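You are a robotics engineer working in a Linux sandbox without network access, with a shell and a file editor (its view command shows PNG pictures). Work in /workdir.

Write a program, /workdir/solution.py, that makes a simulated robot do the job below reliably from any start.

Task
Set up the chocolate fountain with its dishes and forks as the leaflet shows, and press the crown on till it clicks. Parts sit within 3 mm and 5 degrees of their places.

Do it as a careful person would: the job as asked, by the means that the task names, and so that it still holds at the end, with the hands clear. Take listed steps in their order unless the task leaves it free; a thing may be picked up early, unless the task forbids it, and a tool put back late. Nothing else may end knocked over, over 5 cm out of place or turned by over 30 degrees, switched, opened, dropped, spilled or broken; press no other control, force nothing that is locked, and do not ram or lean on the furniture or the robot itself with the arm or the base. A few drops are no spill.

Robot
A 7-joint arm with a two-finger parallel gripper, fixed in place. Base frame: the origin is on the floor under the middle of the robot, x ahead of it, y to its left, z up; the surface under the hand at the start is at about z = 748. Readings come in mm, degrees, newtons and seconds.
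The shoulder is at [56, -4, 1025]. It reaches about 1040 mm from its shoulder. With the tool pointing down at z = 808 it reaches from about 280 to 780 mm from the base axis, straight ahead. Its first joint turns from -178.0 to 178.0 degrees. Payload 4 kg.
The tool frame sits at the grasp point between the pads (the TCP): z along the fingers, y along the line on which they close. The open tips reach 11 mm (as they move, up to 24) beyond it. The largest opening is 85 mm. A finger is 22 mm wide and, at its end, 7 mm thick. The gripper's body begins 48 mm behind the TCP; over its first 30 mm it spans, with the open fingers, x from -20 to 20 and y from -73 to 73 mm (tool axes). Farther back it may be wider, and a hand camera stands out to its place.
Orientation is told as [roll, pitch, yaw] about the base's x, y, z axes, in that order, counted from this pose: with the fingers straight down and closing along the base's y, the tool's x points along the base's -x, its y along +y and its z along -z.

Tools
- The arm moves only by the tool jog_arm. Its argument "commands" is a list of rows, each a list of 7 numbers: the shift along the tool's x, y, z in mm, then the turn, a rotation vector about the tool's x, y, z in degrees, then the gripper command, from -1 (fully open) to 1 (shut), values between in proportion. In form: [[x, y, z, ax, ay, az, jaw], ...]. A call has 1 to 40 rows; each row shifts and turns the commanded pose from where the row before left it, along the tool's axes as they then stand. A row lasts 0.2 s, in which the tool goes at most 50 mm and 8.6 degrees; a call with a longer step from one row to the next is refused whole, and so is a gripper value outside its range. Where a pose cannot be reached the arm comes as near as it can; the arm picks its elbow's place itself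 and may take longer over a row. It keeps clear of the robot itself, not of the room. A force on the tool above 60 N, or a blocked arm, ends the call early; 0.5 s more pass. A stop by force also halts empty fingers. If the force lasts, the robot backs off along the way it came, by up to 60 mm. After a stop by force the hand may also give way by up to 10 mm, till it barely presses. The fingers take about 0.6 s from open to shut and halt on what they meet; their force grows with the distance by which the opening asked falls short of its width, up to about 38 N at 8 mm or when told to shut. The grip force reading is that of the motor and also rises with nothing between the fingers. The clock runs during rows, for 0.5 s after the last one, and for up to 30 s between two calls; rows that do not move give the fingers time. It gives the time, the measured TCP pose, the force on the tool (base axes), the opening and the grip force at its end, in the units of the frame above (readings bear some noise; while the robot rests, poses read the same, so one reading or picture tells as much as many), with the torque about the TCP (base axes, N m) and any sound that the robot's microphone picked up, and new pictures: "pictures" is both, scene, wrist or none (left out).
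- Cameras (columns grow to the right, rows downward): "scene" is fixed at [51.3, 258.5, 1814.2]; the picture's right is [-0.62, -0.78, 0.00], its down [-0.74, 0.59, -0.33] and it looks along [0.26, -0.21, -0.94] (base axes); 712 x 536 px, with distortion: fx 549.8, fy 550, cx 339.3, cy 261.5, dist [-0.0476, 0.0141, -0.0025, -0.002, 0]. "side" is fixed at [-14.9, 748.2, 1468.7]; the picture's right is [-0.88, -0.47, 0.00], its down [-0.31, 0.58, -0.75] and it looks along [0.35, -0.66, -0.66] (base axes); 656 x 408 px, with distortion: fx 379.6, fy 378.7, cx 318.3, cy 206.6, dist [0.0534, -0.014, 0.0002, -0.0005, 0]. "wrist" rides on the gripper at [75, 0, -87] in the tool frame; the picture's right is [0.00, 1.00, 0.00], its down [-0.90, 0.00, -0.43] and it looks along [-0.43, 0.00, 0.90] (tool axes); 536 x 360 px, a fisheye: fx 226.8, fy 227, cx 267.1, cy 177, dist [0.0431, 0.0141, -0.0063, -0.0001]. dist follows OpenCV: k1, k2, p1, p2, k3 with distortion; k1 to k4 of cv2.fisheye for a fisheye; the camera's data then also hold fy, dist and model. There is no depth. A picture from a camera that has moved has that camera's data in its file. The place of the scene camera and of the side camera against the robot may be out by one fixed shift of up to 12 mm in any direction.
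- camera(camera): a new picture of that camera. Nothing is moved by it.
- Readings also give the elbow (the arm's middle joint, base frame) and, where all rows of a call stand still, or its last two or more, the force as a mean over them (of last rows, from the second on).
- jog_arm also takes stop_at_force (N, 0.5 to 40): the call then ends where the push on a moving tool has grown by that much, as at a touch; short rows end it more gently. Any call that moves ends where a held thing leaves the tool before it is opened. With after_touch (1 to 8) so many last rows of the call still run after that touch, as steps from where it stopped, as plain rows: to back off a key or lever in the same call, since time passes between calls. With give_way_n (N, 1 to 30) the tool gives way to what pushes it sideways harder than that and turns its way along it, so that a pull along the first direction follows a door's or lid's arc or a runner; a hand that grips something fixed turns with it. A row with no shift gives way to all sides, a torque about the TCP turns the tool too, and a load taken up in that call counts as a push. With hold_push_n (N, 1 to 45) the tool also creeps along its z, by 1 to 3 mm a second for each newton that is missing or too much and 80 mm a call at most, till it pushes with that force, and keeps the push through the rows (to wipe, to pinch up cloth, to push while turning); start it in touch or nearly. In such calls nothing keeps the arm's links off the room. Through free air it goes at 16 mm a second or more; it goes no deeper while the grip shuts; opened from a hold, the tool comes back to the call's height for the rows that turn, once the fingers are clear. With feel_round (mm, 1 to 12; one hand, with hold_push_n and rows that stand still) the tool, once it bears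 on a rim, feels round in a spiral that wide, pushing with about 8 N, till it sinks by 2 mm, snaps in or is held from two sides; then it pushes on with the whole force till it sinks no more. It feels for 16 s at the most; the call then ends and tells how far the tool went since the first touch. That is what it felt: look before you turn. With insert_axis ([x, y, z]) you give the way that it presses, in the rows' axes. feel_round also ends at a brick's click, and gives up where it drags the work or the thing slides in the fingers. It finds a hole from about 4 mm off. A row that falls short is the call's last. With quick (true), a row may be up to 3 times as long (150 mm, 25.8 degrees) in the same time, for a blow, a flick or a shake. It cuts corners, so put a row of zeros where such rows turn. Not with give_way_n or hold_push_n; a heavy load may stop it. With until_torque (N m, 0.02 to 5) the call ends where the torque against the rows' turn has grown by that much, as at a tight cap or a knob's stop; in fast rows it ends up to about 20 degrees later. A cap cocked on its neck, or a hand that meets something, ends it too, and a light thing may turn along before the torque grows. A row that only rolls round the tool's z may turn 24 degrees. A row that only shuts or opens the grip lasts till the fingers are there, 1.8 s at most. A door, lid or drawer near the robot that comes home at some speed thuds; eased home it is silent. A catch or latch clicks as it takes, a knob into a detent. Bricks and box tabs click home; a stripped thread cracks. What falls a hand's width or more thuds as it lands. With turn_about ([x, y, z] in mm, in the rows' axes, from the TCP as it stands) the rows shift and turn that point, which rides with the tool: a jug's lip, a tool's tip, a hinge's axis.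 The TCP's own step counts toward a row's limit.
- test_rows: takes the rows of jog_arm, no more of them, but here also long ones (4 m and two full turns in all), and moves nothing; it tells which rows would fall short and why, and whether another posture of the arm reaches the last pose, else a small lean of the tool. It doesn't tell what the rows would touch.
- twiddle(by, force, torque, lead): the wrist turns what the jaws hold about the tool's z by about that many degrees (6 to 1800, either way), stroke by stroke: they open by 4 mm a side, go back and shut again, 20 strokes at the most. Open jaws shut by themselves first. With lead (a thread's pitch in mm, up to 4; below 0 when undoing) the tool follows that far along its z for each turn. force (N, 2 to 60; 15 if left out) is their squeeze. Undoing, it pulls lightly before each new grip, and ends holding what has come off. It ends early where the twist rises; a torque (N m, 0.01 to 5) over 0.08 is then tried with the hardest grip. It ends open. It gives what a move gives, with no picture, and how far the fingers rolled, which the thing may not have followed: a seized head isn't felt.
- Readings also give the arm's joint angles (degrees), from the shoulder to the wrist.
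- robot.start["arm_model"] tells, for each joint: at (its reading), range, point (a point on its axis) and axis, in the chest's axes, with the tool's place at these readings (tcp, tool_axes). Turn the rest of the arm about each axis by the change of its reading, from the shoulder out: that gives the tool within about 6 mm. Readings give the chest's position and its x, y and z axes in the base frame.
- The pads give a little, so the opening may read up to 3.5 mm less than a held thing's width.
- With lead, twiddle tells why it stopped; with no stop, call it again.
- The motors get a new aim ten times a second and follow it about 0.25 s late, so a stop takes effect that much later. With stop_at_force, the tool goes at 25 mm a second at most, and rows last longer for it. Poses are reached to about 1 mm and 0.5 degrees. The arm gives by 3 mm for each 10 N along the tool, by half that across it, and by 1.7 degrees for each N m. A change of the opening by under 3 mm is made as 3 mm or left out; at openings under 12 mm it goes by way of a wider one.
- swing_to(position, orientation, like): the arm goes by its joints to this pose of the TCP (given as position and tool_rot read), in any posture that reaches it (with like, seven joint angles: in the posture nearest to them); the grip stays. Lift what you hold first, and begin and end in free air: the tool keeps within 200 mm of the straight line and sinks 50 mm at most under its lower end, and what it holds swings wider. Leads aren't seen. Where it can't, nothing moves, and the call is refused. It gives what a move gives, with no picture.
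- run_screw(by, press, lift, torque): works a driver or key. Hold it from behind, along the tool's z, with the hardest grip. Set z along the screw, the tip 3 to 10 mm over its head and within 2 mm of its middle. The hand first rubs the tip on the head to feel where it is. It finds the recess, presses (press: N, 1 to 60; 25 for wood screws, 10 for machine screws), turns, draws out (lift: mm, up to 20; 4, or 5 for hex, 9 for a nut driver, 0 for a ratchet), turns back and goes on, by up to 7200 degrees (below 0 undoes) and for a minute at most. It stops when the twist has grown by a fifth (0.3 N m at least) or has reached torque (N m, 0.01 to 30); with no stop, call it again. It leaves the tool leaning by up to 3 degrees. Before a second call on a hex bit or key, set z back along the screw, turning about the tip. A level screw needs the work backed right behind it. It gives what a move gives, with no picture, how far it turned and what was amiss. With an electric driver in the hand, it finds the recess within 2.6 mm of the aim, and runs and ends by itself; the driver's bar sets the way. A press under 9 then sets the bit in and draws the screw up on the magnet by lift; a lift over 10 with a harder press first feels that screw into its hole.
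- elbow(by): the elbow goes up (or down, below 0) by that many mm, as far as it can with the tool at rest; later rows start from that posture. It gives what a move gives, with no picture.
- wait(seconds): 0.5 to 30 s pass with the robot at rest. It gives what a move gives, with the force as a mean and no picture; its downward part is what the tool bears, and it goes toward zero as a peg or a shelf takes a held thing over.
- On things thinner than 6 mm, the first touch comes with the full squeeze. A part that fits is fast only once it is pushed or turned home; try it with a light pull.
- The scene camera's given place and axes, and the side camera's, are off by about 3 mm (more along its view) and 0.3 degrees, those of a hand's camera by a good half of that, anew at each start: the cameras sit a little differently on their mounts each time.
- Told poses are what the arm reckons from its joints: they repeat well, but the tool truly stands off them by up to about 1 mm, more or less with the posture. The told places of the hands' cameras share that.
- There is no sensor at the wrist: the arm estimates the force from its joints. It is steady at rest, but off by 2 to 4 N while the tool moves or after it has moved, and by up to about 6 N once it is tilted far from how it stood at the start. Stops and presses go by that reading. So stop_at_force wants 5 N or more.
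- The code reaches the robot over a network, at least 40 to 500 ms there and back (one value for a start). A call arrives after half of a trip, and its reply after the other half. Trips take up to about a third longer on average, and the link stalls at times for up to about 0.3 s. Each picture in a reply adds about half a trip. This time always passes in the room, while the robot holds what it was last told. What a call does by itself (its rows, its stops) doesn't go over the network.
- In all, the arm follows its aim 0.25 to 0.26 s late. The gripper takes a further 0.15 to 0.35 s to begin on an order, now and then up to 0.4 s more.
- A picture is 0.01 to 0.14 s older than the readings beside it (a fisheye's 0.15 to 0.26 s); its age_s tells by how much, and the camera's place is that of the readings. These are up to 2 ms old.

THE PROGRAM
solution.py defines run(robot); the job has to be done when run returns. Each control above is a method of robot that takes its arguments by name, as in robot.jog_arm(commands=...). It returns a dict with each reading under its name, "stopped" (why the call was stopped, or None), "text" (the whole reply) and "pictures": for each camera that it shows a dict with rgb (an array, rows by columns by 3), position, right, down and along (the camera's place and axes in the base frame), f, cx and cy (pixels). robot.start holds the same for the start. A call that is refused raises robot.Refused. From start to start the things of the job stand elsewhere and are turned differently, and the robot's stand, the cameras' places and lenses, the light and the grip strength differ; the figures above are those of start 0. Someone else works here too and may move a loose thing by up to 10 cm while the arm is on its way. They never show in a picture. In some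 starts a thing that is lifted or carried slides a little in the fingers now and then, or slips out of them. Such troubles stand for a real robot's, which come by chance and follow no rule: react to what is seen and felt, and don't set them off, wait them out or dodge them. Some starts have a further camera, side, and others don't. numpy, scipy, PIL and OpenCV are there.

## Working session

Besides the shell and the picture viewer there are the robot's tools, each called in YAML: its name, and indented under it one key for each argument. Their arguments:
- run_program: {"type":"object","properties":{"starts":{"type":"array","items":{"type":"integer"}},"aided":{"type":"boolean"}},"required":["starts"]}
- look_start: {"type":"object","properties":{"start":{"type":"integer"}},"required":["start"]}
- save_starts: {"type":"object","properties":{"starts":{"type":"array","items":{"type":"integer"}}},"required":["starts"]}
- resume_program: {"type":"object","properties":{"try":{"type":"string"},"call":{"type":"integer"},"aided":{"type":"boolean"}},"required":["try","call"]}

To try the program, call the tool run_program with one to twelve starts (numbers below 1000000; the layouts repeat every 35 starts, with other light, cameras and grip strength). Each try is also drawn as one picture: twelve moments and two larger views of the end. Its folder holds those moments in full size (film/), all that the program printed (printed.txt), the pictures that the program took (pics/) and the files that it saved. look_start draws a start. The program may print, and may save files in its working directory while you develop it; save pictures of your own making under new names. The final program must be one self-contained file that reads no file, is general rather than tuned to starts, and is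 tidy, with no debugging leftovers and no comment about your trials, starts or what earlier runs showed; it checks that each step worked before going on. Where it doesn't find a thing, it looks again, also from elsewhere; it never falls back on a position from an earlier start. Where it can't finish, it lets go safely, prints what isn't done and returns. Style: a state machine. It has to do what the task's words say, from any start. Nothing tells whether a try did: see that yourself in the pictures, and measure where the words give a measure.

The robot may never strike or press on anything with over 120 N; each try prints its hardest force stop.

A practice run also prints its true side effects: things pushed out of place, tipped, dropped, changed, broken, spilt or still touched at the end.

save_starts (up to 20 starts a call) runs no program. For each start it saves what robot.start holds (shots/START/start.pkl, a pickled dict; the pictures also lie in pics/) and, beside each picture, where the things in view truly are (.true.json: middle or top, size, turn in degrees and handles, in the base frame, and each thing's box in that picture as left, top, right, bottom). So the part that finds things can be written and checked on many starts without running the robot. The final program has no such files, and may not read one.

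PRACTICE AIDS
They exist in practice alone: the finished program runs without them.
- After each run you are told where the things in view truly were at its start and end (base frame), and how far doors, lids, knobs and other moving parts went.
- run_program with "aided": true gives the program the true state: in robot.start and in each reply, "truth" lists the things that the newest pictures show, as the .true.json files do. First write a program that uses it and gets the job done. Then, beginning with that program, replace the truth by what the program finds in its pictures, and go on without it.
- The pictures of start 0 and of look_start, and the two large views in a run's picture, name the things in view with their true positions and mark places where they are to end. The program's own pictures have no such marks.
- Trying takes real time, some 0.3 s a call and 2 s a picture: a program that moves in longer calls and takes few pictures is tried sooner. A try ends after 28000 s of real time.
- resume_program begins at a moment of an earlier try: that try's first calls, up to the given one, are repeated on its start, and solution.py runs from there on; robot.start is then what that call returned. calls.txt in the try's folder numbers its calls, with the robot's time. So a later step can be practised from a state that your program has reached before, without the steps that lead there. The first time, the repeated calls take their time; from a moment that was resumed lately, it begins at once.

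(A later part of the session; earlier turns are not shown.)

```bash
cd /workdir; cut -c1-300 runs/006_start14/printed.txt | tail -n +13
```

```text
===== fountain basin
2  err [0.  0.1 0. ] [0. 0. 0.] F [0.4, -0.2, 0.2] w 65.2 0.1 stop None t 7.4 J [54. 24. -1. 70.  0. 86. -9.] {'mean force': [0.47, -0.14, 0.23]}
3 over err [ 0.1 -0.2 -1.2] [-0.1  0.   0.1] F [1.2, -0.3, 2.6] w 65.2 0.1 stop None t 12.2 J [ 80.  51.  -8.  75.  13.  24. -10.] {}
4 fine err [0.2 0.  0.1] [-0.1  0.  -0. ] F [1.1, -0.3, 2.7] w 65.2 0.1 stop None t 13.1 J [ 80.  51.  -8.  75.  13.  24. -10.] {}
5 fine err [ 0.2 -0.1 -0. ] [-0.1  0.  -0. ] F [1.2, -0.3, 2.7] w 65.2 0.1 stop None t 14.1 J [ 80.  51.  -8.  75.  13.  24. -10.] {}
6 down err [ 0.2  0.  -0.2] [-0.2  0.   0.1] F [2.0, -0.2, 2.9] w 65.2 0.1 stop None t 16.4 J [ 81.  55.  -6.  76.  14.  19. -11.] {}
7 grip 0 err [ 0.3 -0.1  0.2] [-0.2 -0.1 -0.1] F [1.6, -0.1, 3.1] w 52.0 36.4 stop None t 18.2 J [ 81.  55.  -6.  76.  14.  19. -11.] {'mean force': [1.79, -0.13, 2.97]}
8 lift err [0.1 0.5 0.7] [ 0. -0. -0.] F [1.5, -0.2, 0.8] w 52.0 36.4 stop None t 20.0 J [80. 49. -8. 74. 13. 27. -9.] {}
9  err [ 0.1 -0.1 -0.4] [-0.1  0.   0.1] F [0.1, -0.2, -0.4] w 52.0 36.6 stop None t 22.0 J [ 79.  41. -11.  63.  11.  47.  -6.] {}
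10 carry err [-1.  -0.3 -0.4] [-0.2  0.2  0.1] F [0.7, -0.9, -0.7] w 52.0 36.5 stop None t 26.9 J [ 52.  31.  -2. 112.   7.   7.  -7.] {}
11 fine err [ 0.6 -0.6 -0.1] [0.2 0.1 0. ] F [1.1, -0.7, -0.6] w 52.0 36.2 stop None t 27.9 J [ 51.  31.  -2. 113.   7.   6.  -6.] {}
12 fine err [-0.6 -0.3  0.5] [ 0.2 -0.4  0.1] F [1.1, -1.3, -1.1] w 52.0 36.3 stop None t 28.8 J [ 52.  31.  -1. 113.   7.   5.  -7.] {}
13 insert err [0.  0.1 8.5] [ 0.3 -0.3  0. ] F [0.8, -1.3, 1.3] w 52.0 36.8 stop stopped in row 8: the force on the tool changed by as much as was asked; the commanded pose now lies on the row's line, as far along as the tool got t 31.2 J [ 53.  35.  -0. 114.   7.   0.  -7.] {'stopped in row 8': "th
foot at [40.3  0.1 55.6]
14 grip 63 err [0.1 0.1 0. ] [0. 0. 0.] F [0.7, -0.8, 1.1] w 63.2 0.0 stop None t 33.2 J [ 53.  35.  -0. 114.   7.   0.  -7.] {'mean force': [0.72, -0.84, 0.97]}
15 up err [ 0.2 -0.1  0. ] [-0.1  0.2  0. ] F [0.6, 0.2, 0.5] w 63.2 0.2 stop None t 34.8 J [ 51.  28.  -3. 111.   7.  12.  -6.] {}
TRUE [40.3  0.7 71. ] 0 [56. 86.] -71.0
===== spiral auger
16  err [0.5 0.4 0.6] [-0.1  0.1 -0. ] F [-0.6, -0.9, 1.2] w 32.4 0.0 stop None t 36.2 J [ 48.  18.  -7. 101.   5.  30.  -4.] {}
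17 over err [ 0.  -0.1  1. ] [-0.3  0.2  0.1] F [0.4, 0.5, 0.9] w 32.4 0.2 stop None t 39.7 J [26. 35.  1. 85. -1. 36.  1.] {}
18 fine err [-0.4 -0.1 -0.4] [-0.3  0.2 -0. ] F [0.3, 0.3, 1.4] w 32.4 0.0 stop None t 40.7 J [26. 35.  1. 85. -1. 35.  1.] {}
19 fine err [-0.3 -0.4  0.7] [ 0.2 -0.4  0.1] F [-0.2, 0.1, 1.3] w 32.4 0.0 stop None t 41.6 J [25. 34.  1. 86. -1. 34.  1.] {}
20 down err [ 0.   0.1 -0. ] [ 0.1 -0.3  0.1] F [-0.6, -0.6, 0.6] w 32.4 0.1 stop None t 44.0 J [25. 38.  0. 89. -1. 28.  1.] {}
21 grip 0 err [0.1 0.1 1. ] [ 0.1 -0.3  0.1] F [-0.3, -1.1, 0.8] w 15.1 36.2 stop None t 45.8 J [25. 38.  0. 89. -1. 28.  1.] {'mean force': [-0.38, -1.01, 0.7]}
22 lift err [-0.2  0.1  1.1] [ 0.1 -0.3  0.1] F [0.5, 0.3, 0.6] w 15.1 36.7 stop None t 47.5 J [25. 33.  0. 84. -1. 38.  1.] {}
23  err [-0.6 -0.   0.2] [ 0.1 -0.3  0.1] F [-1.3, -0.3, 0.8] w 15.1 36.8 stop None t 49.5 J [25. 28.  0. 65. -0. 62.  0.] {}
24 carry err [0.6 1.  0.5] [ 0.1 -0.1 -0.3] F [-0.8, -0.3, 0.8] w 15.1 37.1 stop None t 53.7 J [48. 23. -8. 99.  6. 33. -6.] {}
25 fine err [ 0.3  0.7 -0.3] [ 0.1 -0.1  0.2] F [-0.2, -0.6, 1.4] w 15.1 36.6 stop None t 54.6 J [ 47.  24.  -8. 100.   6.  32.  -5.] {}
26 fine err [ 0.3  0.5 -0.3] [ 0.1 -0.1  0.1] F [-0.1, -0.6, 1.5] w 15.1 37.2 stop None t 55.6 J [ 47.  24.  -8. 100.   6.  32.  -5.] {}
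27 insert err [-0.1  0.5 10. ] [0.  0.  0.1] F [-1.0, -1.1, 2.7] w 15.1 37.0 stop stopped in row 7: the force on the tool changed by as much as was asked; the commanded pose now lies on the row's line, as far along as the tool got t 57.7 J [ 48.  25.  -7. 102.   7.  28.  -6.] {'stopped in row 7': "t
foot at [40.3  0.4 60. ]
28 grip 30 err [0.  0.1 0. ] [0. 0. 0.] F [-1.0, -0.9, 2.2] w 30.1 0.1 stop None t 59.5 J [ 48.  25.  -7. 102.   7.  28.  -6.] {'mean force': [-1.04, -0.88, 2.13]}
29 up err [ 0.2 -0.2  0.4] [ 0.  -0.1 -0.3] F [0.1, -1.3, 1.3] w 30.1 0.0 stop None t 61.2 J [47. 21. -9. 96.  6. 38. -5.] {}
TRUE [ 40.3   0.7 125. ] 0 [ 60. 190.] -17.0
===== fountain tower
30  err [ 0.  -0.3  0.1] [ 0.  -0.1 -0.3] F [-0.3, -0.7, 1.7] w 41.9 0.1 stop None t 62.2 J [47. 21. -9. 96.  6. 39. -5.] {}
31 over err [-0.  -1.  -0.7] [ 0.   0.1 -0.1] F [1.1, -0.2, 1.0] w 41.9 0.2 stop None t 65.2 J [31. 31. -3. 90.  2. 34. -2.] {}
32 fine err [ 0.1 -0.2 -0. ] [-0.   0.2 -0.1] F [1.2, -0.4, 1.3] w 41.9 0.1 stop None t 66.1 J [31. 31. -3. 90.  2. 34. -2.] {}
33 fine err [-0.  -0.2 -0. ] [-0.   0.2 -0.1] F [1.2, -0.3, 1.2] w 41.9 0.0 stop None t 67.1 J [31. 31. -3. 90.  2. 34. -2.] {}
34 down err [-0.1 -0.5 -0. ] [-0.1 -0.3 -0.1] F [-0.2, 0.0, 1.9] w 41.9 0.1 stop None t 69.5 J [32. 34. -2. 94.  3. 26. -2.] {}
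35 grip 0 err [-0.1 -0.5  0.3] [-0.  -0.3 -0.1] F [-0.5, 0.3, 2.0] w 25.2 36.4 stop None t 71.2 J [32. 34. -2. 94.  3. 26. -2.] {'mean force': [-0.42, 0.2, 2.02]}
36 lift err [-0.4 -0.2  0.3] [-0.1 -0.3 -0.1] F [-1.2, -0.9, 0.9] w 25.2 36.6 stop None t 73.0 J [31. 29. -2. 88.  3. 37. -2.] {}
37  err [-1.5 -0.6 -0.3] [-0.1 -0.3 -0.1] F [0.0, -0.4, 1.2] w 25.2 36.6 stop None t 75.0 J [31. 24. -3. 70.  2. 61. -1.] {}
38 carry err [-1.  -0.3 -0.2] [-0.   0.1 -0.2] F [0.9, 0.1, 1.1] w 25.2 36.9 stop None t 77.8 J [ 45.  17. -12.  84.   5.  55.  -4.] {}
39 fine err [-0.2 -0.1 -1. ] [-0.1 -0.4 -0.2] F [1.0, -0.7, 0.6] w 25.2 37.3 stop None t 78.7 J [ 45.  17. -11.  85.   6.  53.  -4.] {}
40 fine err [0.2 0.1 0.1] [-0.1 -0.4 -0.2] F [1.3, -0.4, 0.3] w 25.2 37.0 stop None t 79.7 J [ 45.  17. -11.  85.   6.  53.  -4.] {}
41 insert err [-0.1  1.1 10.2] [-0.   0.1 -0.2] F [0.3, -0.2, 2.4] w 25.2 37.0 stop stopped in row 30: the force on the tool changed by as much as was asked; the commanded pose now lies on the row's line, as far along as the tool got t 86.3 J [ 46.  25. -10. 101.   9.  30.  -8.] {'stopped in row 30'
foot at [40.5  1.  60.2]
42 grip 40 err [-0.1 -0.2 -0.1] [ 0.1 -0.1 -0. ] F [0.3, -0.1, 1.8] w 40.3 0.0 stop None t 88.1 J [ 46.  25. -10. 101.   9.  30.  -8.] {'mean force': [0.21, -0.12, 1.9]}
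43 up err [-0.2 -1.1 -0.4] [0.1 0.  0.4] F [0.4, 0.1, 2.2] w 40.3 0.1 stop None t 89.7 J [ 44.  21. -12.  95.   7.  40.  -5.] {}
TRUE [ 39.6   1.4 128. ] 0 [ 60. 196.] -23.0
===== large fountain tier
44  err [-0.2 -1.1 -0.3] [0.1 0.  0.4] F [0.5, 0.1, 2.2] w 60.5 0.0 stop None t 91.2 J [ 44.  21. -12.  95.   7.  40.  -5.] {'mean force': [0.49, 0.17, 2.24]}
45 over err [-0.1 -2.  -1. ] [ 0.1 -0.  -0.1] F [0.9, -0.6, 2.0] w 60.5 0.1 stop None t 95.0 J [ 87.  31.   7. 123.  23. -10. -24.] {}
46 fine err [ 0.5 -0.4 -0.6] [ 0.1 -0.  -0.1] F [1.0, -0.7, 2.4] w 60.5 0.1 stop None t 96.0 J [ 87.  31.   7. 122.  23.  -9. -24.] {}
47 fine err [ 0.6 -0.5 -0.6] [ 0.1 -0.   0.4] F [1.2, -1.0, 2.4] w 60.5 0.0 stop None t 96.9 J [ 86.  31.   6. 122.  23.  -9. -24.] {}
48 down err [ 0.5 -0.6 -0.2] [ 0.1 -0.   0.4] F [0.1, -1.5, 2.9] w 60.5 0.0 stop None t 99.3 J [ 89.  38.  10. 124.  20. -18. -22.] {}
49 grip 0 err [-0.1 -0.5 -0.2] [0.1 0.1 0.4] F [0.7, -1.6, 2.6] w 44.5 36.8 stop None t 101.1 J [ 89.  38.  10. 124.  20. -18. -22.] {'mean force': [0.24, -1.64, 2.66]}
50 lift err [ 0.1 -0.6 -0.1] [0.1 0.1 0.4] F [0.1, -1.0, 1.9] w 44.5 36.5 stop None t 102.8 J [ 83.  28.   2. 121.  23.  -4. -23.] {}
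51  err [-1.1 -0.4  0.4] [0.  0.1 0.4] F [0.9, 0.2, 0.9] w 44.5 36.7 stop None t 104.8 J [ 63.  14. -22. 108.  14.  24. -13.] {}
52 carry err [-0.6  0.4 -0.5] [ 0.1 -0.3  0.1] F [0.8, -1.4, 2.4] w 44.5 36.0 stop None t 108.0 J [ 44.  17. -12. 108.  11.  21. -10.] {}
53 fine err [-0.4  1.1 -0.3] [-0.3  0.2  0.1] F [-0.7, -1.1, 1.2] w 44.5 36.8 stop None t 108.9 J [ 44.  17. -12. 108.  11.  21. -10.] {}
54 fine err [ 0.  -0.1  0.8] [0.2 0.1 0.1] F [0.3, -0.7, 1.4] w 44.5 36.3 stop None t 109.9 J [ 43.  17. -12. 108.  11.  20. -10.] {}
55 insert err [ 1.   1.6 41.7] [ 0.2 -0.2  0.1] F [0.9, -1.3, 1.4] w 44.5 36.0 stop stopped in row 19: the force on the tool changed by as much as was asked; the commanded pose now lies on the row's line, as far along as the tool got t 114.3 J [ 51.  25.  -3. 115.  15.   5. -14.] {'stopped in row 19
foot at [ 42.1   0.4 118.7]
56 grip 58 err [ 0.  -1.1  0.9] [-0.1 -0.  -0.1] F [0.3, -0.8, 2.4] w 58.3 0.1 stop None t 116.1 J [ 51.  25.  -3. 115.  15.   5. -14.] {'mean force': [0.46, -1.09, 2.06]}
57 up err [ 0.4 -0.8  0.7] [0.1 0.3 0.1] F [0.2, -1.5, 1.2] w 58.3 0.2 stop None t 118.3 J [ 42.  16. -13. 106.  10.  24.  -8.] {}
TRUE [ 39.6  -0.  106. ] 0 [ 90. 123.] -67.0
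===== middle fountain tier
58  err [-0.7 -0.6  0.8] [0.1 0.3 0.1] F [0.7, -1.6, 1.7] w 55.6 0.0 stop None t 119.2 J [ 42.  16. -13. 106.  10.  24.  -8.] {'mean force': [0.54, -1.52, 1.56]}
59 over err [-0.6 -0.8  1.2] [0.1 0.2 0.1] F [0.6, 0.7, 1.2] w 55.6 0.1 stop None t 123.8 J [ 87.  39. -10. 100.  28.  12. -25.] {}
60 fine err [-0.7 -0.9  0.1] [-0.   0.1  0. ] F [0.5, 0.0, 1.4] w 55.3 0.0 stop None t 125.0 J [ 87.  39. -10. 100.  28.  12. -25.] {}
61 fine err [0.4 0.  0.1] [-0.   0.1  0. ] F [0.0, -0.5, 1.0] w 55.6 0.0 stop None t 125.9 J [ 87.  39. -10. 100.  28.  12. -25.] {}
62 down err [-0.3 -0.3  0.7] [-0.   0.2  0.1] F [1.0, -1.2, 2.1] w 55.6 0.1 stop None t 128.3 J [ 91.  44.  -4. 102.  28.   5. -27.] {}
63 grip 0 err [-0.4 -0.4  0.7] [-0.   0.1  0. ] F [1.1, -1.2, 2.0] w 38.9 36.6 stop None t 130.1 J [ 91.  44.  -4. 102.  28.   5. -27.] {'mean force': [1.1, -1.25, 2.15]}
64 lift err [-0.1 -0.4  0.5] [0.1 0.1 0. ] F [1.5, -0.3, 1.5] w 38.9 37.0 stop None t 131.9 J [ 85.  37. -12.  99.  26.  16. -23.] {}
65  err [-0.4 -0.1  0.4] [-0.   0.1  0. ] F [0.7, -0.9, 0.9] w 38.9 36.8 stop None t 133.9 J [ 78.  27. -23.  87.  19.  39. -14.] {}
66 carry err [-0.1  0.2  1.3] [ 0.1 -0.1 -0. ] F [0.5, -0.6, 1.8] w 38.9 36.5 stop None t 137.8 J [ 43.  19. -13. 102.  10.  30.  -8.] {}
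67 fine err [ 0.1  0.5 -0.2] [-0.1 -0.1 -0.1] F [1.0, -0.5, 1.8] w 38.9 36.3 stop None t 138.8 J [ 43.  19. -13. 102.  10.  29.  -8.] {}
68 fine err [0.2 0.6 0.2] [ 0.1 -0.1 -0. ] F [1.0, -0.6, 1.8] w 38.9 36.8 stop None t 139.7 J [ 43.  19. -13. 102.  10.  29.  -8.] {}
69 insert err [ 0.4 -0.2 13.2] [ 0.3 -0.4 -0.1] F [-0.6, -1.2, 0.8] w 38.9 36.5 stop stopped in row 19: the force on the tool changed by as much as was asked; the commanded pose now lies on the row's line, as far along as the tool got t 144.2 J [ 48.  26.  -8. 110.  14.  15. -13.] {'stopped in row 1
foot at [ 40.5  -0.4 123.3]
70 grip 53 err [-0.4  0.1  0.3] [-0.3  0.4  0.1] F [-0.6, -1.9, 1.9] w 52.7 0.1 stop None t 145.9 J [ 47.  26.  -8. 109.  14.  16. -12.] {'mean force': [-0.45, -1.66, 1.67]}
71 up err [-0.2  1.   0.1] [-0.3  0.4 -0. ] F [0.2, -0.6, 1.3] w 52.7 0.0 stop None t 148.1 J [ 42.  18. -14.  99.   8.  34.  -7.] {}
TRUE [ 39.6  -0.  138. ] 0 [123. 153.] -81.0
===== small fountain tier
72  err [-0.3  1.   0. ] [-0.3  0.4 -0. ] F [0.2, -0.6, 1.3] w 50.0 0.0 stop None t 149.6 J [ 42.  18. -14.  99.   8.  34.  -7.] {'mean force': [0.28, -0.76, 1.31]}
73 over err [-1.9 -1.1 -0.7] [-0.5  0.4 -0. ] F [0.5, -0.2, 1.1] w 50.0 0.1 stop None t 153.1 J [ 67.  44. -10.  88.  20.  19. -16.] {}
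74 fine err [-0.5 -0.7 -0.6] [-0.  -0.1  0.1] F [0.2, -0.7, 0.5] w 50.0 0.1 stop None t 154.1 J [ 68.  44.  -9.  89.  20.  18. -17.] {}
75 fine err [-0.6  0.4 -0.6] [-0.  -0.1 -0. ] F [0.3, -0.5, 0.5] w 50.0 0.0 stop None t 155.1 J [ 68.  44.  -9.  89.  20.  18. -17.] {}
76 down err [-0.8  0.3 -0.7] [-0.1 -0.1 -0. ] F [0.4, -1.2, 1.6] w 50.0 0.1 stop None t 157.4 J [ 69.  49.  -6.  90.  21.  12. -18.] {}
77 grip 0 err [-1.1 -0.7 -0.2] [-0.   0.3  0.2] F [0.1, -1.7, 1.4] w 33.7 36.9 stop None t 159.7 J [ 69.  49.  -7.  90.  21.  12. -18.] {'mean force': [0.06, -1.49, 1.56]}
78 lift err [0.2 0.4 0.5] [0.1 0.2 0.2] F [0.2, 0.7, 0.1] w 33.7 36.8 stop None t 161.5 J [ 66.  42. -11.  88.  19.  22. -15.] {}
79  err [0.2 0.5 0.1] [-0.   0.3  0.2] F [0.8, -1.3, 0.7] w 33.7 36.4 stop None t 163.5 J [ 63.  34. -17.  76.  15.  43. -10.] {}
80 carry err [0.5 0.7 0.2] [-0.5  0.4  0.1] F [-0.5, -1.9, 1.4] w 33.7 36.9 stop None t 166.4 J [ 43.  19. -13. 101.  10.  31.  -8.] {}
81 fine err [0.3 0.8 0.3] [-0.  -0.2  0.1] F [0.5, -1.3, 1.4] w 33.7 37.2 stop None t 167.4 J [ 43.  19. -13. 103.  10.  28.  -9.] {}
82 fine err [0.3 0.7 0.4] [-0.  -0.2  0.1] F [0.6, -1.2, 1.3] w 33.7 36.5 stop None t 168.3 J [ 43.  19. -13. 103.  10.  28.  -9.] {}
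83 insert err [-0.1  0.5 13. ] [ 0.1 -0.2  0. ] F [0.6, -0.8, 2.2] w 33.1 36.0 stop stopped in row 12: the force on the tool changed by as much as was asked; the commanded pose now lies on the row's line, as far along as the tool got t 171.3 J [ 46.  23. -10. 107.  13.  20. -12.] {'stopped in row 12
foot at [ 40.4   0.4 156. ]
84 grip 48 err [-0.2  0.   0.2] [ 0.1  0.3 -0. ] F [0.8, -0.3, 1.3] w 48.4 0.1 stop None t 173.1 J [ 45.  23. -11. 107.  12.  21. -11.] {'mean force': [0.84, -0.45, 1.38]}
85 up err [ 0.5 -0.2  0.4] [ 0.2  0.1 -0. ] F [-0.7, -0.3, 0.8] w 48.4 0.1 stop None t 175.3 J [ 41.  16. -15.  96.   8.  38.  -6.] {}
TRUE [ 41.  -0. 169.] 0 [156. 183.] -58.0
===== fountain crown
86  err [ 0.5 -0.1  0.3] [ 0.2  0.1 -0. ] F [-0.7, -0.4, 0.6] w 58.3 0.1 stop None t 176.7 J [ 41.  16. -15.  96.   8.  38.  -6.] {'mean force': [-0.72, -0.45, 0.68]}
87 over err [-0.5 -0.7 -1.5] [-0.3  0.2  0.2] F [0.7, 0.4, 0.3] w 58.3 0.0 stop None t 181.4 J [17. 49. -2. 76.  3. 36. -2.] {}
88 fine err [-0.6  0.1 -0.5] [ 0.   0.2 -0.1] F [0.4, 0.9, 0.7] w 58.3 0.1 stop None t 182.4 J [17. 49. -3. 76.  3. 36. -2.] {}
89 fine err [ 0.2  0.3 -0. ] [ 0.   0.2 -0.1] F [0.1, 0.7, -0.5] w 58.3 0.1 stop None t 183.3 J [17. 49. -3. 76.  3. 36. -2.] {}
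90 down err [ 0.2 -0.4 -0.1] [ 0.   0.2 -0.1] F [-0.6, 0.4, 1.6] w 58.3 0.0 stop None t 185.7 J [17. 52. -2. 78.  3. 30. -2.] {}
91 grip 0 err [ 0.1 -0.4  0.2] [ 0.   0.2 -0.1] F [-0.5, 0.3, 1.9] w 38.9 36.6 stop None t 187.7 J [17. 52. -2. 78.  3. 30. -2.] {'mean force': [-0.54, 0.42, 1.87]}
92 lift err [-0.3 -0.1 -0. ] [ 0.   0.2 -0.1] F [-0.1, -0.8, 0.6] w 38.9 36.9 stop None t 189.4 J [16. 47. -3. 75.  3. 39. -2.] {}
93  err [ 0.6 -0.4  0.1] [ 0.   0.2 -0.1] F [-0.2, 0.9, 0.7] w 38.9 36.7 stop None t 191.4 J [16. 39. -3. 61.  2. 60. -1.] {}
94 carry err [ 0.2 -0.5  0.5] [0.  0.2 0.1] F [0.5, 0.0, 1.0] w 38.9 36.8 stop None t 195.4 J [ 43.  25. -14.  91.   9.  45.  -7.] {}
95 fine err [0.7 0.2 0. ] [0.  0.2 0.1] F [-0.7, 0.3, 1.8] w 38.9 36.8 stop None t 196.3 J [ 43.  25. -14.  92.   9.  44.  -7.] {}
96 fine err [0.8 0.1 0.2] [-0.  -0.3 -0. ] F [-0.6, 0.0, 2.3] w 38.9 36.7 stop None t 197.3 J [ 44.  25. -14.  92.  10.  44.  -8.] {}
97 insert err [ 1.   0.5 12.1] [ 0.2 -0.4  0. ] F [0.0, -0.3, 2.7] w 38.9 36.3 stop stopped in row 5: the force on the tool changed by as much as was asked; the commanded pose now lies on the row's line, as far along as the tool got t 199.0 J [ 44.  26. -13.  93.  10.  41.  -8.] {'stopped in row 5':
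foot at [ 41.3  -0.5 189.2]
98 grip 56 err [-0.9 -0.9  0.3] [0. 0. 0.] F [0.5, -0.1, 2.3] w 56.9 0.0 stop None t 200.8 J [ 44.  26. -13.  94.  10.  41.  -8.] {'mean force': [0.49, -0.15, 2.4]}
99 up err [-0.4 -0.6  0.5] [-0.2  0.   0.1] F [-0.5, 0.3, 0.6] w 56.9 0.1 stop None t 202.3 J [ 43.  23. -14.  86.   8.  52.  -6.] {}
TRUE [ 39.6  -0.  201. ] 0 [189. 213.] -15.0
100  err [-0.4 -0.1 -0.1] [-0.2  0.2 -0. ] F [0.8, 0.9, 0.6] w 56.9 0.0 stop None t 203.3 J [ 43.  22. -15.  83.   8.  56.  -6.] {}
```

```bash
cd /workdir; ls; ls dev runs; cat dev/core0.py; cat dev/aid1.py
```

```text
dev
mont.py
montage.py
pics
runs
shots
solution.py
start0
t10.py
t2.py
t3.py
t4.py
t5.py
t6.py
t7.py
t8.py
t9.py
truth.py
v
dev:
aid1.py
cam0.py
core0.py
meas.py

runs:
003_start0
004_start14
005_start14
006_start14
import numpy as np, cv2, pickle, os, time
from scipy.spatial.transform import Rotation as Rot
R0=np.diag([-1.,1.,-1.])
def rot_of(rpy): return Rot.from_euler('xyz',rpy,degrees=True).as_matrix()@R0
def rpy_of(R): return Rot.from_matrix(R@R0).as_euler('xyz',degrees=True)
def Rz(a): return Rot.from_euler('z',a,degrees=True).as_matrix()
class Arm:
    def __init__(s,robot):
        s.r=robot; s.take(robot.start); s.jaw=-1.; s.log=[]
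    def take(s,d):
        s.d=d; s.p=np.array(d['position'],float); s.R=rot_of(d['tool_rot']); return d
    def rows(s,p,R,step=40,turn=8):
        dp=np.array(p,float)-s.p; rv=Rot.from_matrix(s.R.T@R).as_rotvec()
        n=max(1,int(np.ceil(max(np.linalg.norm(dp)/step,np.degrees(np.linalg.norm(rv))/turn))))
        out=[]
        for i in range(n):
            Ri=s.R@Rot.from_rotvec(rv*i/n).as_matrix()
            out.append([*(Ri.T@dp/n),*np.degrees(rv/n),s.jaw])
        return [[float(x) for x in r] for r in out]
    def move(s,p,R=None,pics='none',step=40,**k):
        R=s.R if R is None else R
        rows=s.rows(p,R,step)
        while len(rows)>38:
            s.take(s.r.jog_arm(commands=rows[:38],pictures='none')); rows=s.rows(p,R,step)
        d=s.take(s.r.jog_arm(commands=rows+([] if k else [[0,0,0,0,0,0,s.jaw]]),pictures=pics,**k))
        print('move',np.round(p,1),'->',d['position'],d['tool_rot'],'F',d['force'],'stop',d['stopped'],'t',d['time'],'J',d['joint angles'])
        s.log.append(d); return d
    def grip(s,w,pics='none'):
        s.jaw=1-2*w/85
        d=s.take(s.r.jog_arm(commands=[[0,0,0,0,0,0,s.jaw]]*3,pictures=pics)); print('grip',w,d['opening'],d['gripper_force'],d['force'],d['time']); s.log.append(d); return d
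    def save(s): pickle.dump(s.log,open('log.pkl','wb'))
class Kin:
    def __init__(s,start):
        m=start['arm_model']; o=np.array(start['chest position']); C=np.array(start['chest axes']).T
        s.q0=np.array(m['at']); s.lim=np.array(m['range']); s.pt=np.array(m['point'])@C.T+o; s.ax=np.array(m['axis'])@C.T
        s.ax/=np.linalg.norm(s.ax,axis=1,keepdims=True)
        s.tcp=C@m['tcp']+o; s.Rt=C@np.array(m['tool_axes']).T
    def fk(s,q):
        R=np.eye(3); t=np.zeros(3); P=[];A=[]
        for p,a,d in zip(s.pt,s.ax,np.radians(q-s.q0)):
            P.append(R@p+t); A.append(R@a); Q=Rot.from_rotvec(a*d).as_matrix(); t=t+R@(p-Q@p); R=R@Q
        return R@s.tcp+t,R@s.Rt,np.array(P),np.array(A)
    def ik(s,p,R):
        az=np.degrees(np.arctan2(p[1]-s.pt[0,1],p[0]-s.pt[0,0]))
        best=None
        for j7 in (0,-90,90):
            q=np.array([az,35,0,80,0,60,j7],float); free=[0,1,3,4,5,6]
            for i in range(40):
                x,Q,P,A=s.fk(q); e=np.r_[(p-x)/300,Rot.from_matrix(R@Q.T).as_rotvec()]
                if np.linalg.norm(e)<1e-3: break
                J=np.vstack([np.cross(A,x-P).T/300,A.T])[:,free]
                dq=np.degrees(np.linalg.solve(J.T@J+.003*np.eye(6),J.T@e)); q[free]+=dq*min(1,25/abs(dq).max()); q=np.clip(q,s.lim[:,0],s.lim[:,1])
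            if best is None or np.linalg.norm(e)<best[0]: best=(np.linalg.norm(e),q)
            if best[0]<1e-3: break
        return best[1],best[0]
def tool(az,tilt=0):
    "camera toward azimuth az; tips lean toward az by tilt"
    return Rz(az)@Rot.from_euler('y',-tilt,degrees=True).as_matrix()@np.diag([1.,-1,-1])
def swing(a,k,p,R):
    q,e=k.ik(np.array(p,float),R); print('ik',q.round(1),e)
    d=a.take(a.r.swing_to(position=[float(x) for x in p],orientation=[float(x) for x in rpy_of(R)],like=[float(x) for x in q])); print(d['text']); a.log.append(d)
def tip(w): return 11+np.sqrt(57.15**2-(w/2-5)**2)-43.1
class Arm2(Arm):
    def __init__(s,r):
        super().__init__(r); s.ap=s.p.copy(); s.aR=s.R.copy()
    def go(s,path,pics='none',step=40,tag='',rest=1,**k):
        rows=[]
        for p,R in path:
            dp=np.array(p,float)-s.ap; rv=Rot.from_matrix(s.aR.T@R).as_rotvec()
            n=max(1,int(np.ceil(max(np.linalg.norm(dp)/step,np.degrees(np.linalg.norm(rv))/8))))
            for i in range(n):
                Ri=s.aR@Rot.from_rotvec(rv*i/n).as_matrix(); rows.append([float(x) for x in (*(Ri.T@dp/n),*np.degrees(rv/n),s.jaw)])
            s.ap=np.array(p,float); s.aR=R
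        if not k: rows+=[[0,0,0,0,0,0,s.jaw]]*rest
        for i in range(0,len(rows),40):
            d=s.take(s.r.jog_arm(commands=rows[i:i+40],pictures=pics if i+40>=len(rows) else 'none',**k))
            if d['stopped']: break
        s.log.append(d)
        extra={k:v for k,v in d.items() if k not in('stopped','text','time','position','tool_rot','force','ft_torque','opening','gripper_force','joint angles','elbow','chest position','chest axes','pictures','truth',"joints allow a turn about the tool's z of")}
        print(len(s.log),tag,'err',(s.p-s.ap).round(1),Rot.from_matrix(s.R@s.aR.T).as_rotvec(degrees=True).round(1),'F',d['force'],'w',d['opening'],d['gripper_force'],'stop',d['stopped'],'t',d['time'],'J',np.round(d['joint angles']),extra)
        if d['stopped'] or np.linalg.norm(s.p-s.ap)>3: s.ap=s.p.copy(); s.aR=s.R.copy()
        return d
    def fine(s,p,R,pics='none',tag='fine'):
        for i in range(2):
            s.ap=.5*(s.ap+s.p); s.aR=Rot.from_matrix([s.aR,s.R]).mean().as_matrix()
            s.go([(p,R)],pics if i==1 else 'none',tag=tag)
    def grip(s,w,pics='none'):
        s.jaw=1-2*w/85; return s.go([(s.ap,s.aR)],pics,tag=f'grip {w}',rest=3)
def azim(p): return np.degrees(np.arctan2(p[1],p[0]-60))
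def arc(a,p1,az1,t1):
    p0=a.ap; y=a.aR[:,1]; az0=np.degrees(np.arctan2(y[1],y[0]))+90; t0=np.degrees(np.arcsin(a.aR[2,0]))
    az0=azim(p0)+(az0-azim(p0)+180)%360-180
    r0,r1=np.hypot(p0[0]-60,p0[1]),np.hypot(p1[0]-60,p1[1]); n=int(max(np.linalg.norm(p1-p0)/30,abs(az1-az0)/7,abs(t1-t0)/7))+2; out=[]
    for i in range(1,n+1):
        u=i/n; b=np.radians(azim(p0)*(1-u)+azim(p1)*u); r=r0*(1-u)+r1*u
        out.append((np.array([60+r*np.cos(b),r*np.sin(b),p0[2]*(1-u)+p1[2]*u]),tool(az0*(1-u)+az1*u,t0*(1-u)+t1*u)))
    return out
Z=np.array([0,0,1.])
def run(robot):
    a=Arm2(robot); k=Kin(robot.start)
    T={t['name']:t for t in robot.start['truth']}
    b=T['chocolate fountain base']; Y=b['yaw']+90; O=np.array([*b['centre'][:2],748.])
    W=lambda x,y,z: O+Rz(Y)@[x,y,z]
    swing(a,k,W(-40,0,330),tool(Y,0)); a.ap=a.p.copy(); a.aR=a.R.copy()
    # name, grip height, width, tilt, x0, seat, entry z, az at pick (None radial), az at place
    jobs=[('fountain basin',9,49,30,-4,(40,0,55),80,None,None),
     ('spiral auger',103,16,25,-5,(40,0,58),80,None,None),
     ('fountain tower',112,26,25,-5,(40,0,58),195,None,None),
     ('large fountain tier',24,44,35,-5,(40,0,85),198,None,None),
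     ('middle fountain tier',21,39,30,-5,(40,0,118),198,None,None),
     ('small fountain tier',18,34,30,-5,(40,0,151),198,None,None),
     ('fountain crown',6,42,20,-3,(40,0,185),198,None,None)]
    for i,n in enumerate(['strawberry','marshmallow','banana','fudge']): jobs.append((n+' dish',20,48,0,0,(-86,96-64*i,10),20,Y-90,Y-90))
    for n,x,y in [('green',62,108),('blue',-12,108),('orange',62,-108),('purple',-12,-108)]: jobs.append((n+' dipping fork',77,13,15,-3,(x,y,16),73,Y,Y+(-60 if y>0 else 60)))
    for n,hg,w,tilt,x0,seat,entry,az0,az1 in jobs[:NJ]:
        print('=====',n)
        foot=np.array([*T[n]['centre'][:2],T[n]['foot_top_z'][0]]); H=T[n]['size'][2]
        az=azim(foot) if az0 is None else az0; R=tool(az,tilt); G=np.array([x0,0,tip(w)])
        p=foot+Z*hg-R@G
        a.jaw=1-2*(w+16)/85
        top=np.array([*p[:2],1000.])
        a.go([(np.array([*a.ap[:2],max(a.ap[2],1000)]),a.aR)]); a.go(arc(a,top,az,tilt)+[(p+Z*45,R)],tag='over')
        a.fine(p+Z*45,R,'wrist')
        a.go([(p,R)],step=5,tag='down',stop_at_force=8)
        a.grip(0,'wrist')
        off=a.R.T@(foot-a.p)
        a.go([(a.ap+Z*70,R)],'wrist',step=15,tag='lift')
        s=W(*seat); az=azim(s) if az1 is None else az1; R=tool(az,tilt); off[1]=0; q=s-R@off
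        zc=max(748+(225 if 'dish' not in n else 160)-(R@off)[2],q[2]+entry-seat[2]+10)
        a.go([(np.array([*a.ap[:2],zc]),a.aR)],step=25); a.go(arc(a,np.array([*q[:2],zc]),az,tilt)+[(q+Z*(entry-seat[2]+10),R)],step=30,tag='carry')
        a.fine(q+Z*(entry-seat[2]+3),R,'wrist')
        a.go([(q-Z*8,R)],'wrist',step=5,tag='insert',stop_at_force=8)
        print('foot at',(Rz(Y).T@(a.p+a.R@off-O)).round(1))
        a.grip(w+14)
        a.go([(a.ap+Z*(60 if 'tier' not in n else 100),R)],'wrist',step=15,tag='up')
        for t in a.d['truth']:
            if t['name']==n: print('TRUE',(Rz(Y).T@(np.array(t['centre'])-O)).round(1),t['tilt'],np.array(t['foot_top_z'])-748,t['yaw'])
    a.go([(np.array([*a.ap[:2],1050]),a.aR)],'both')
    a.save()
```

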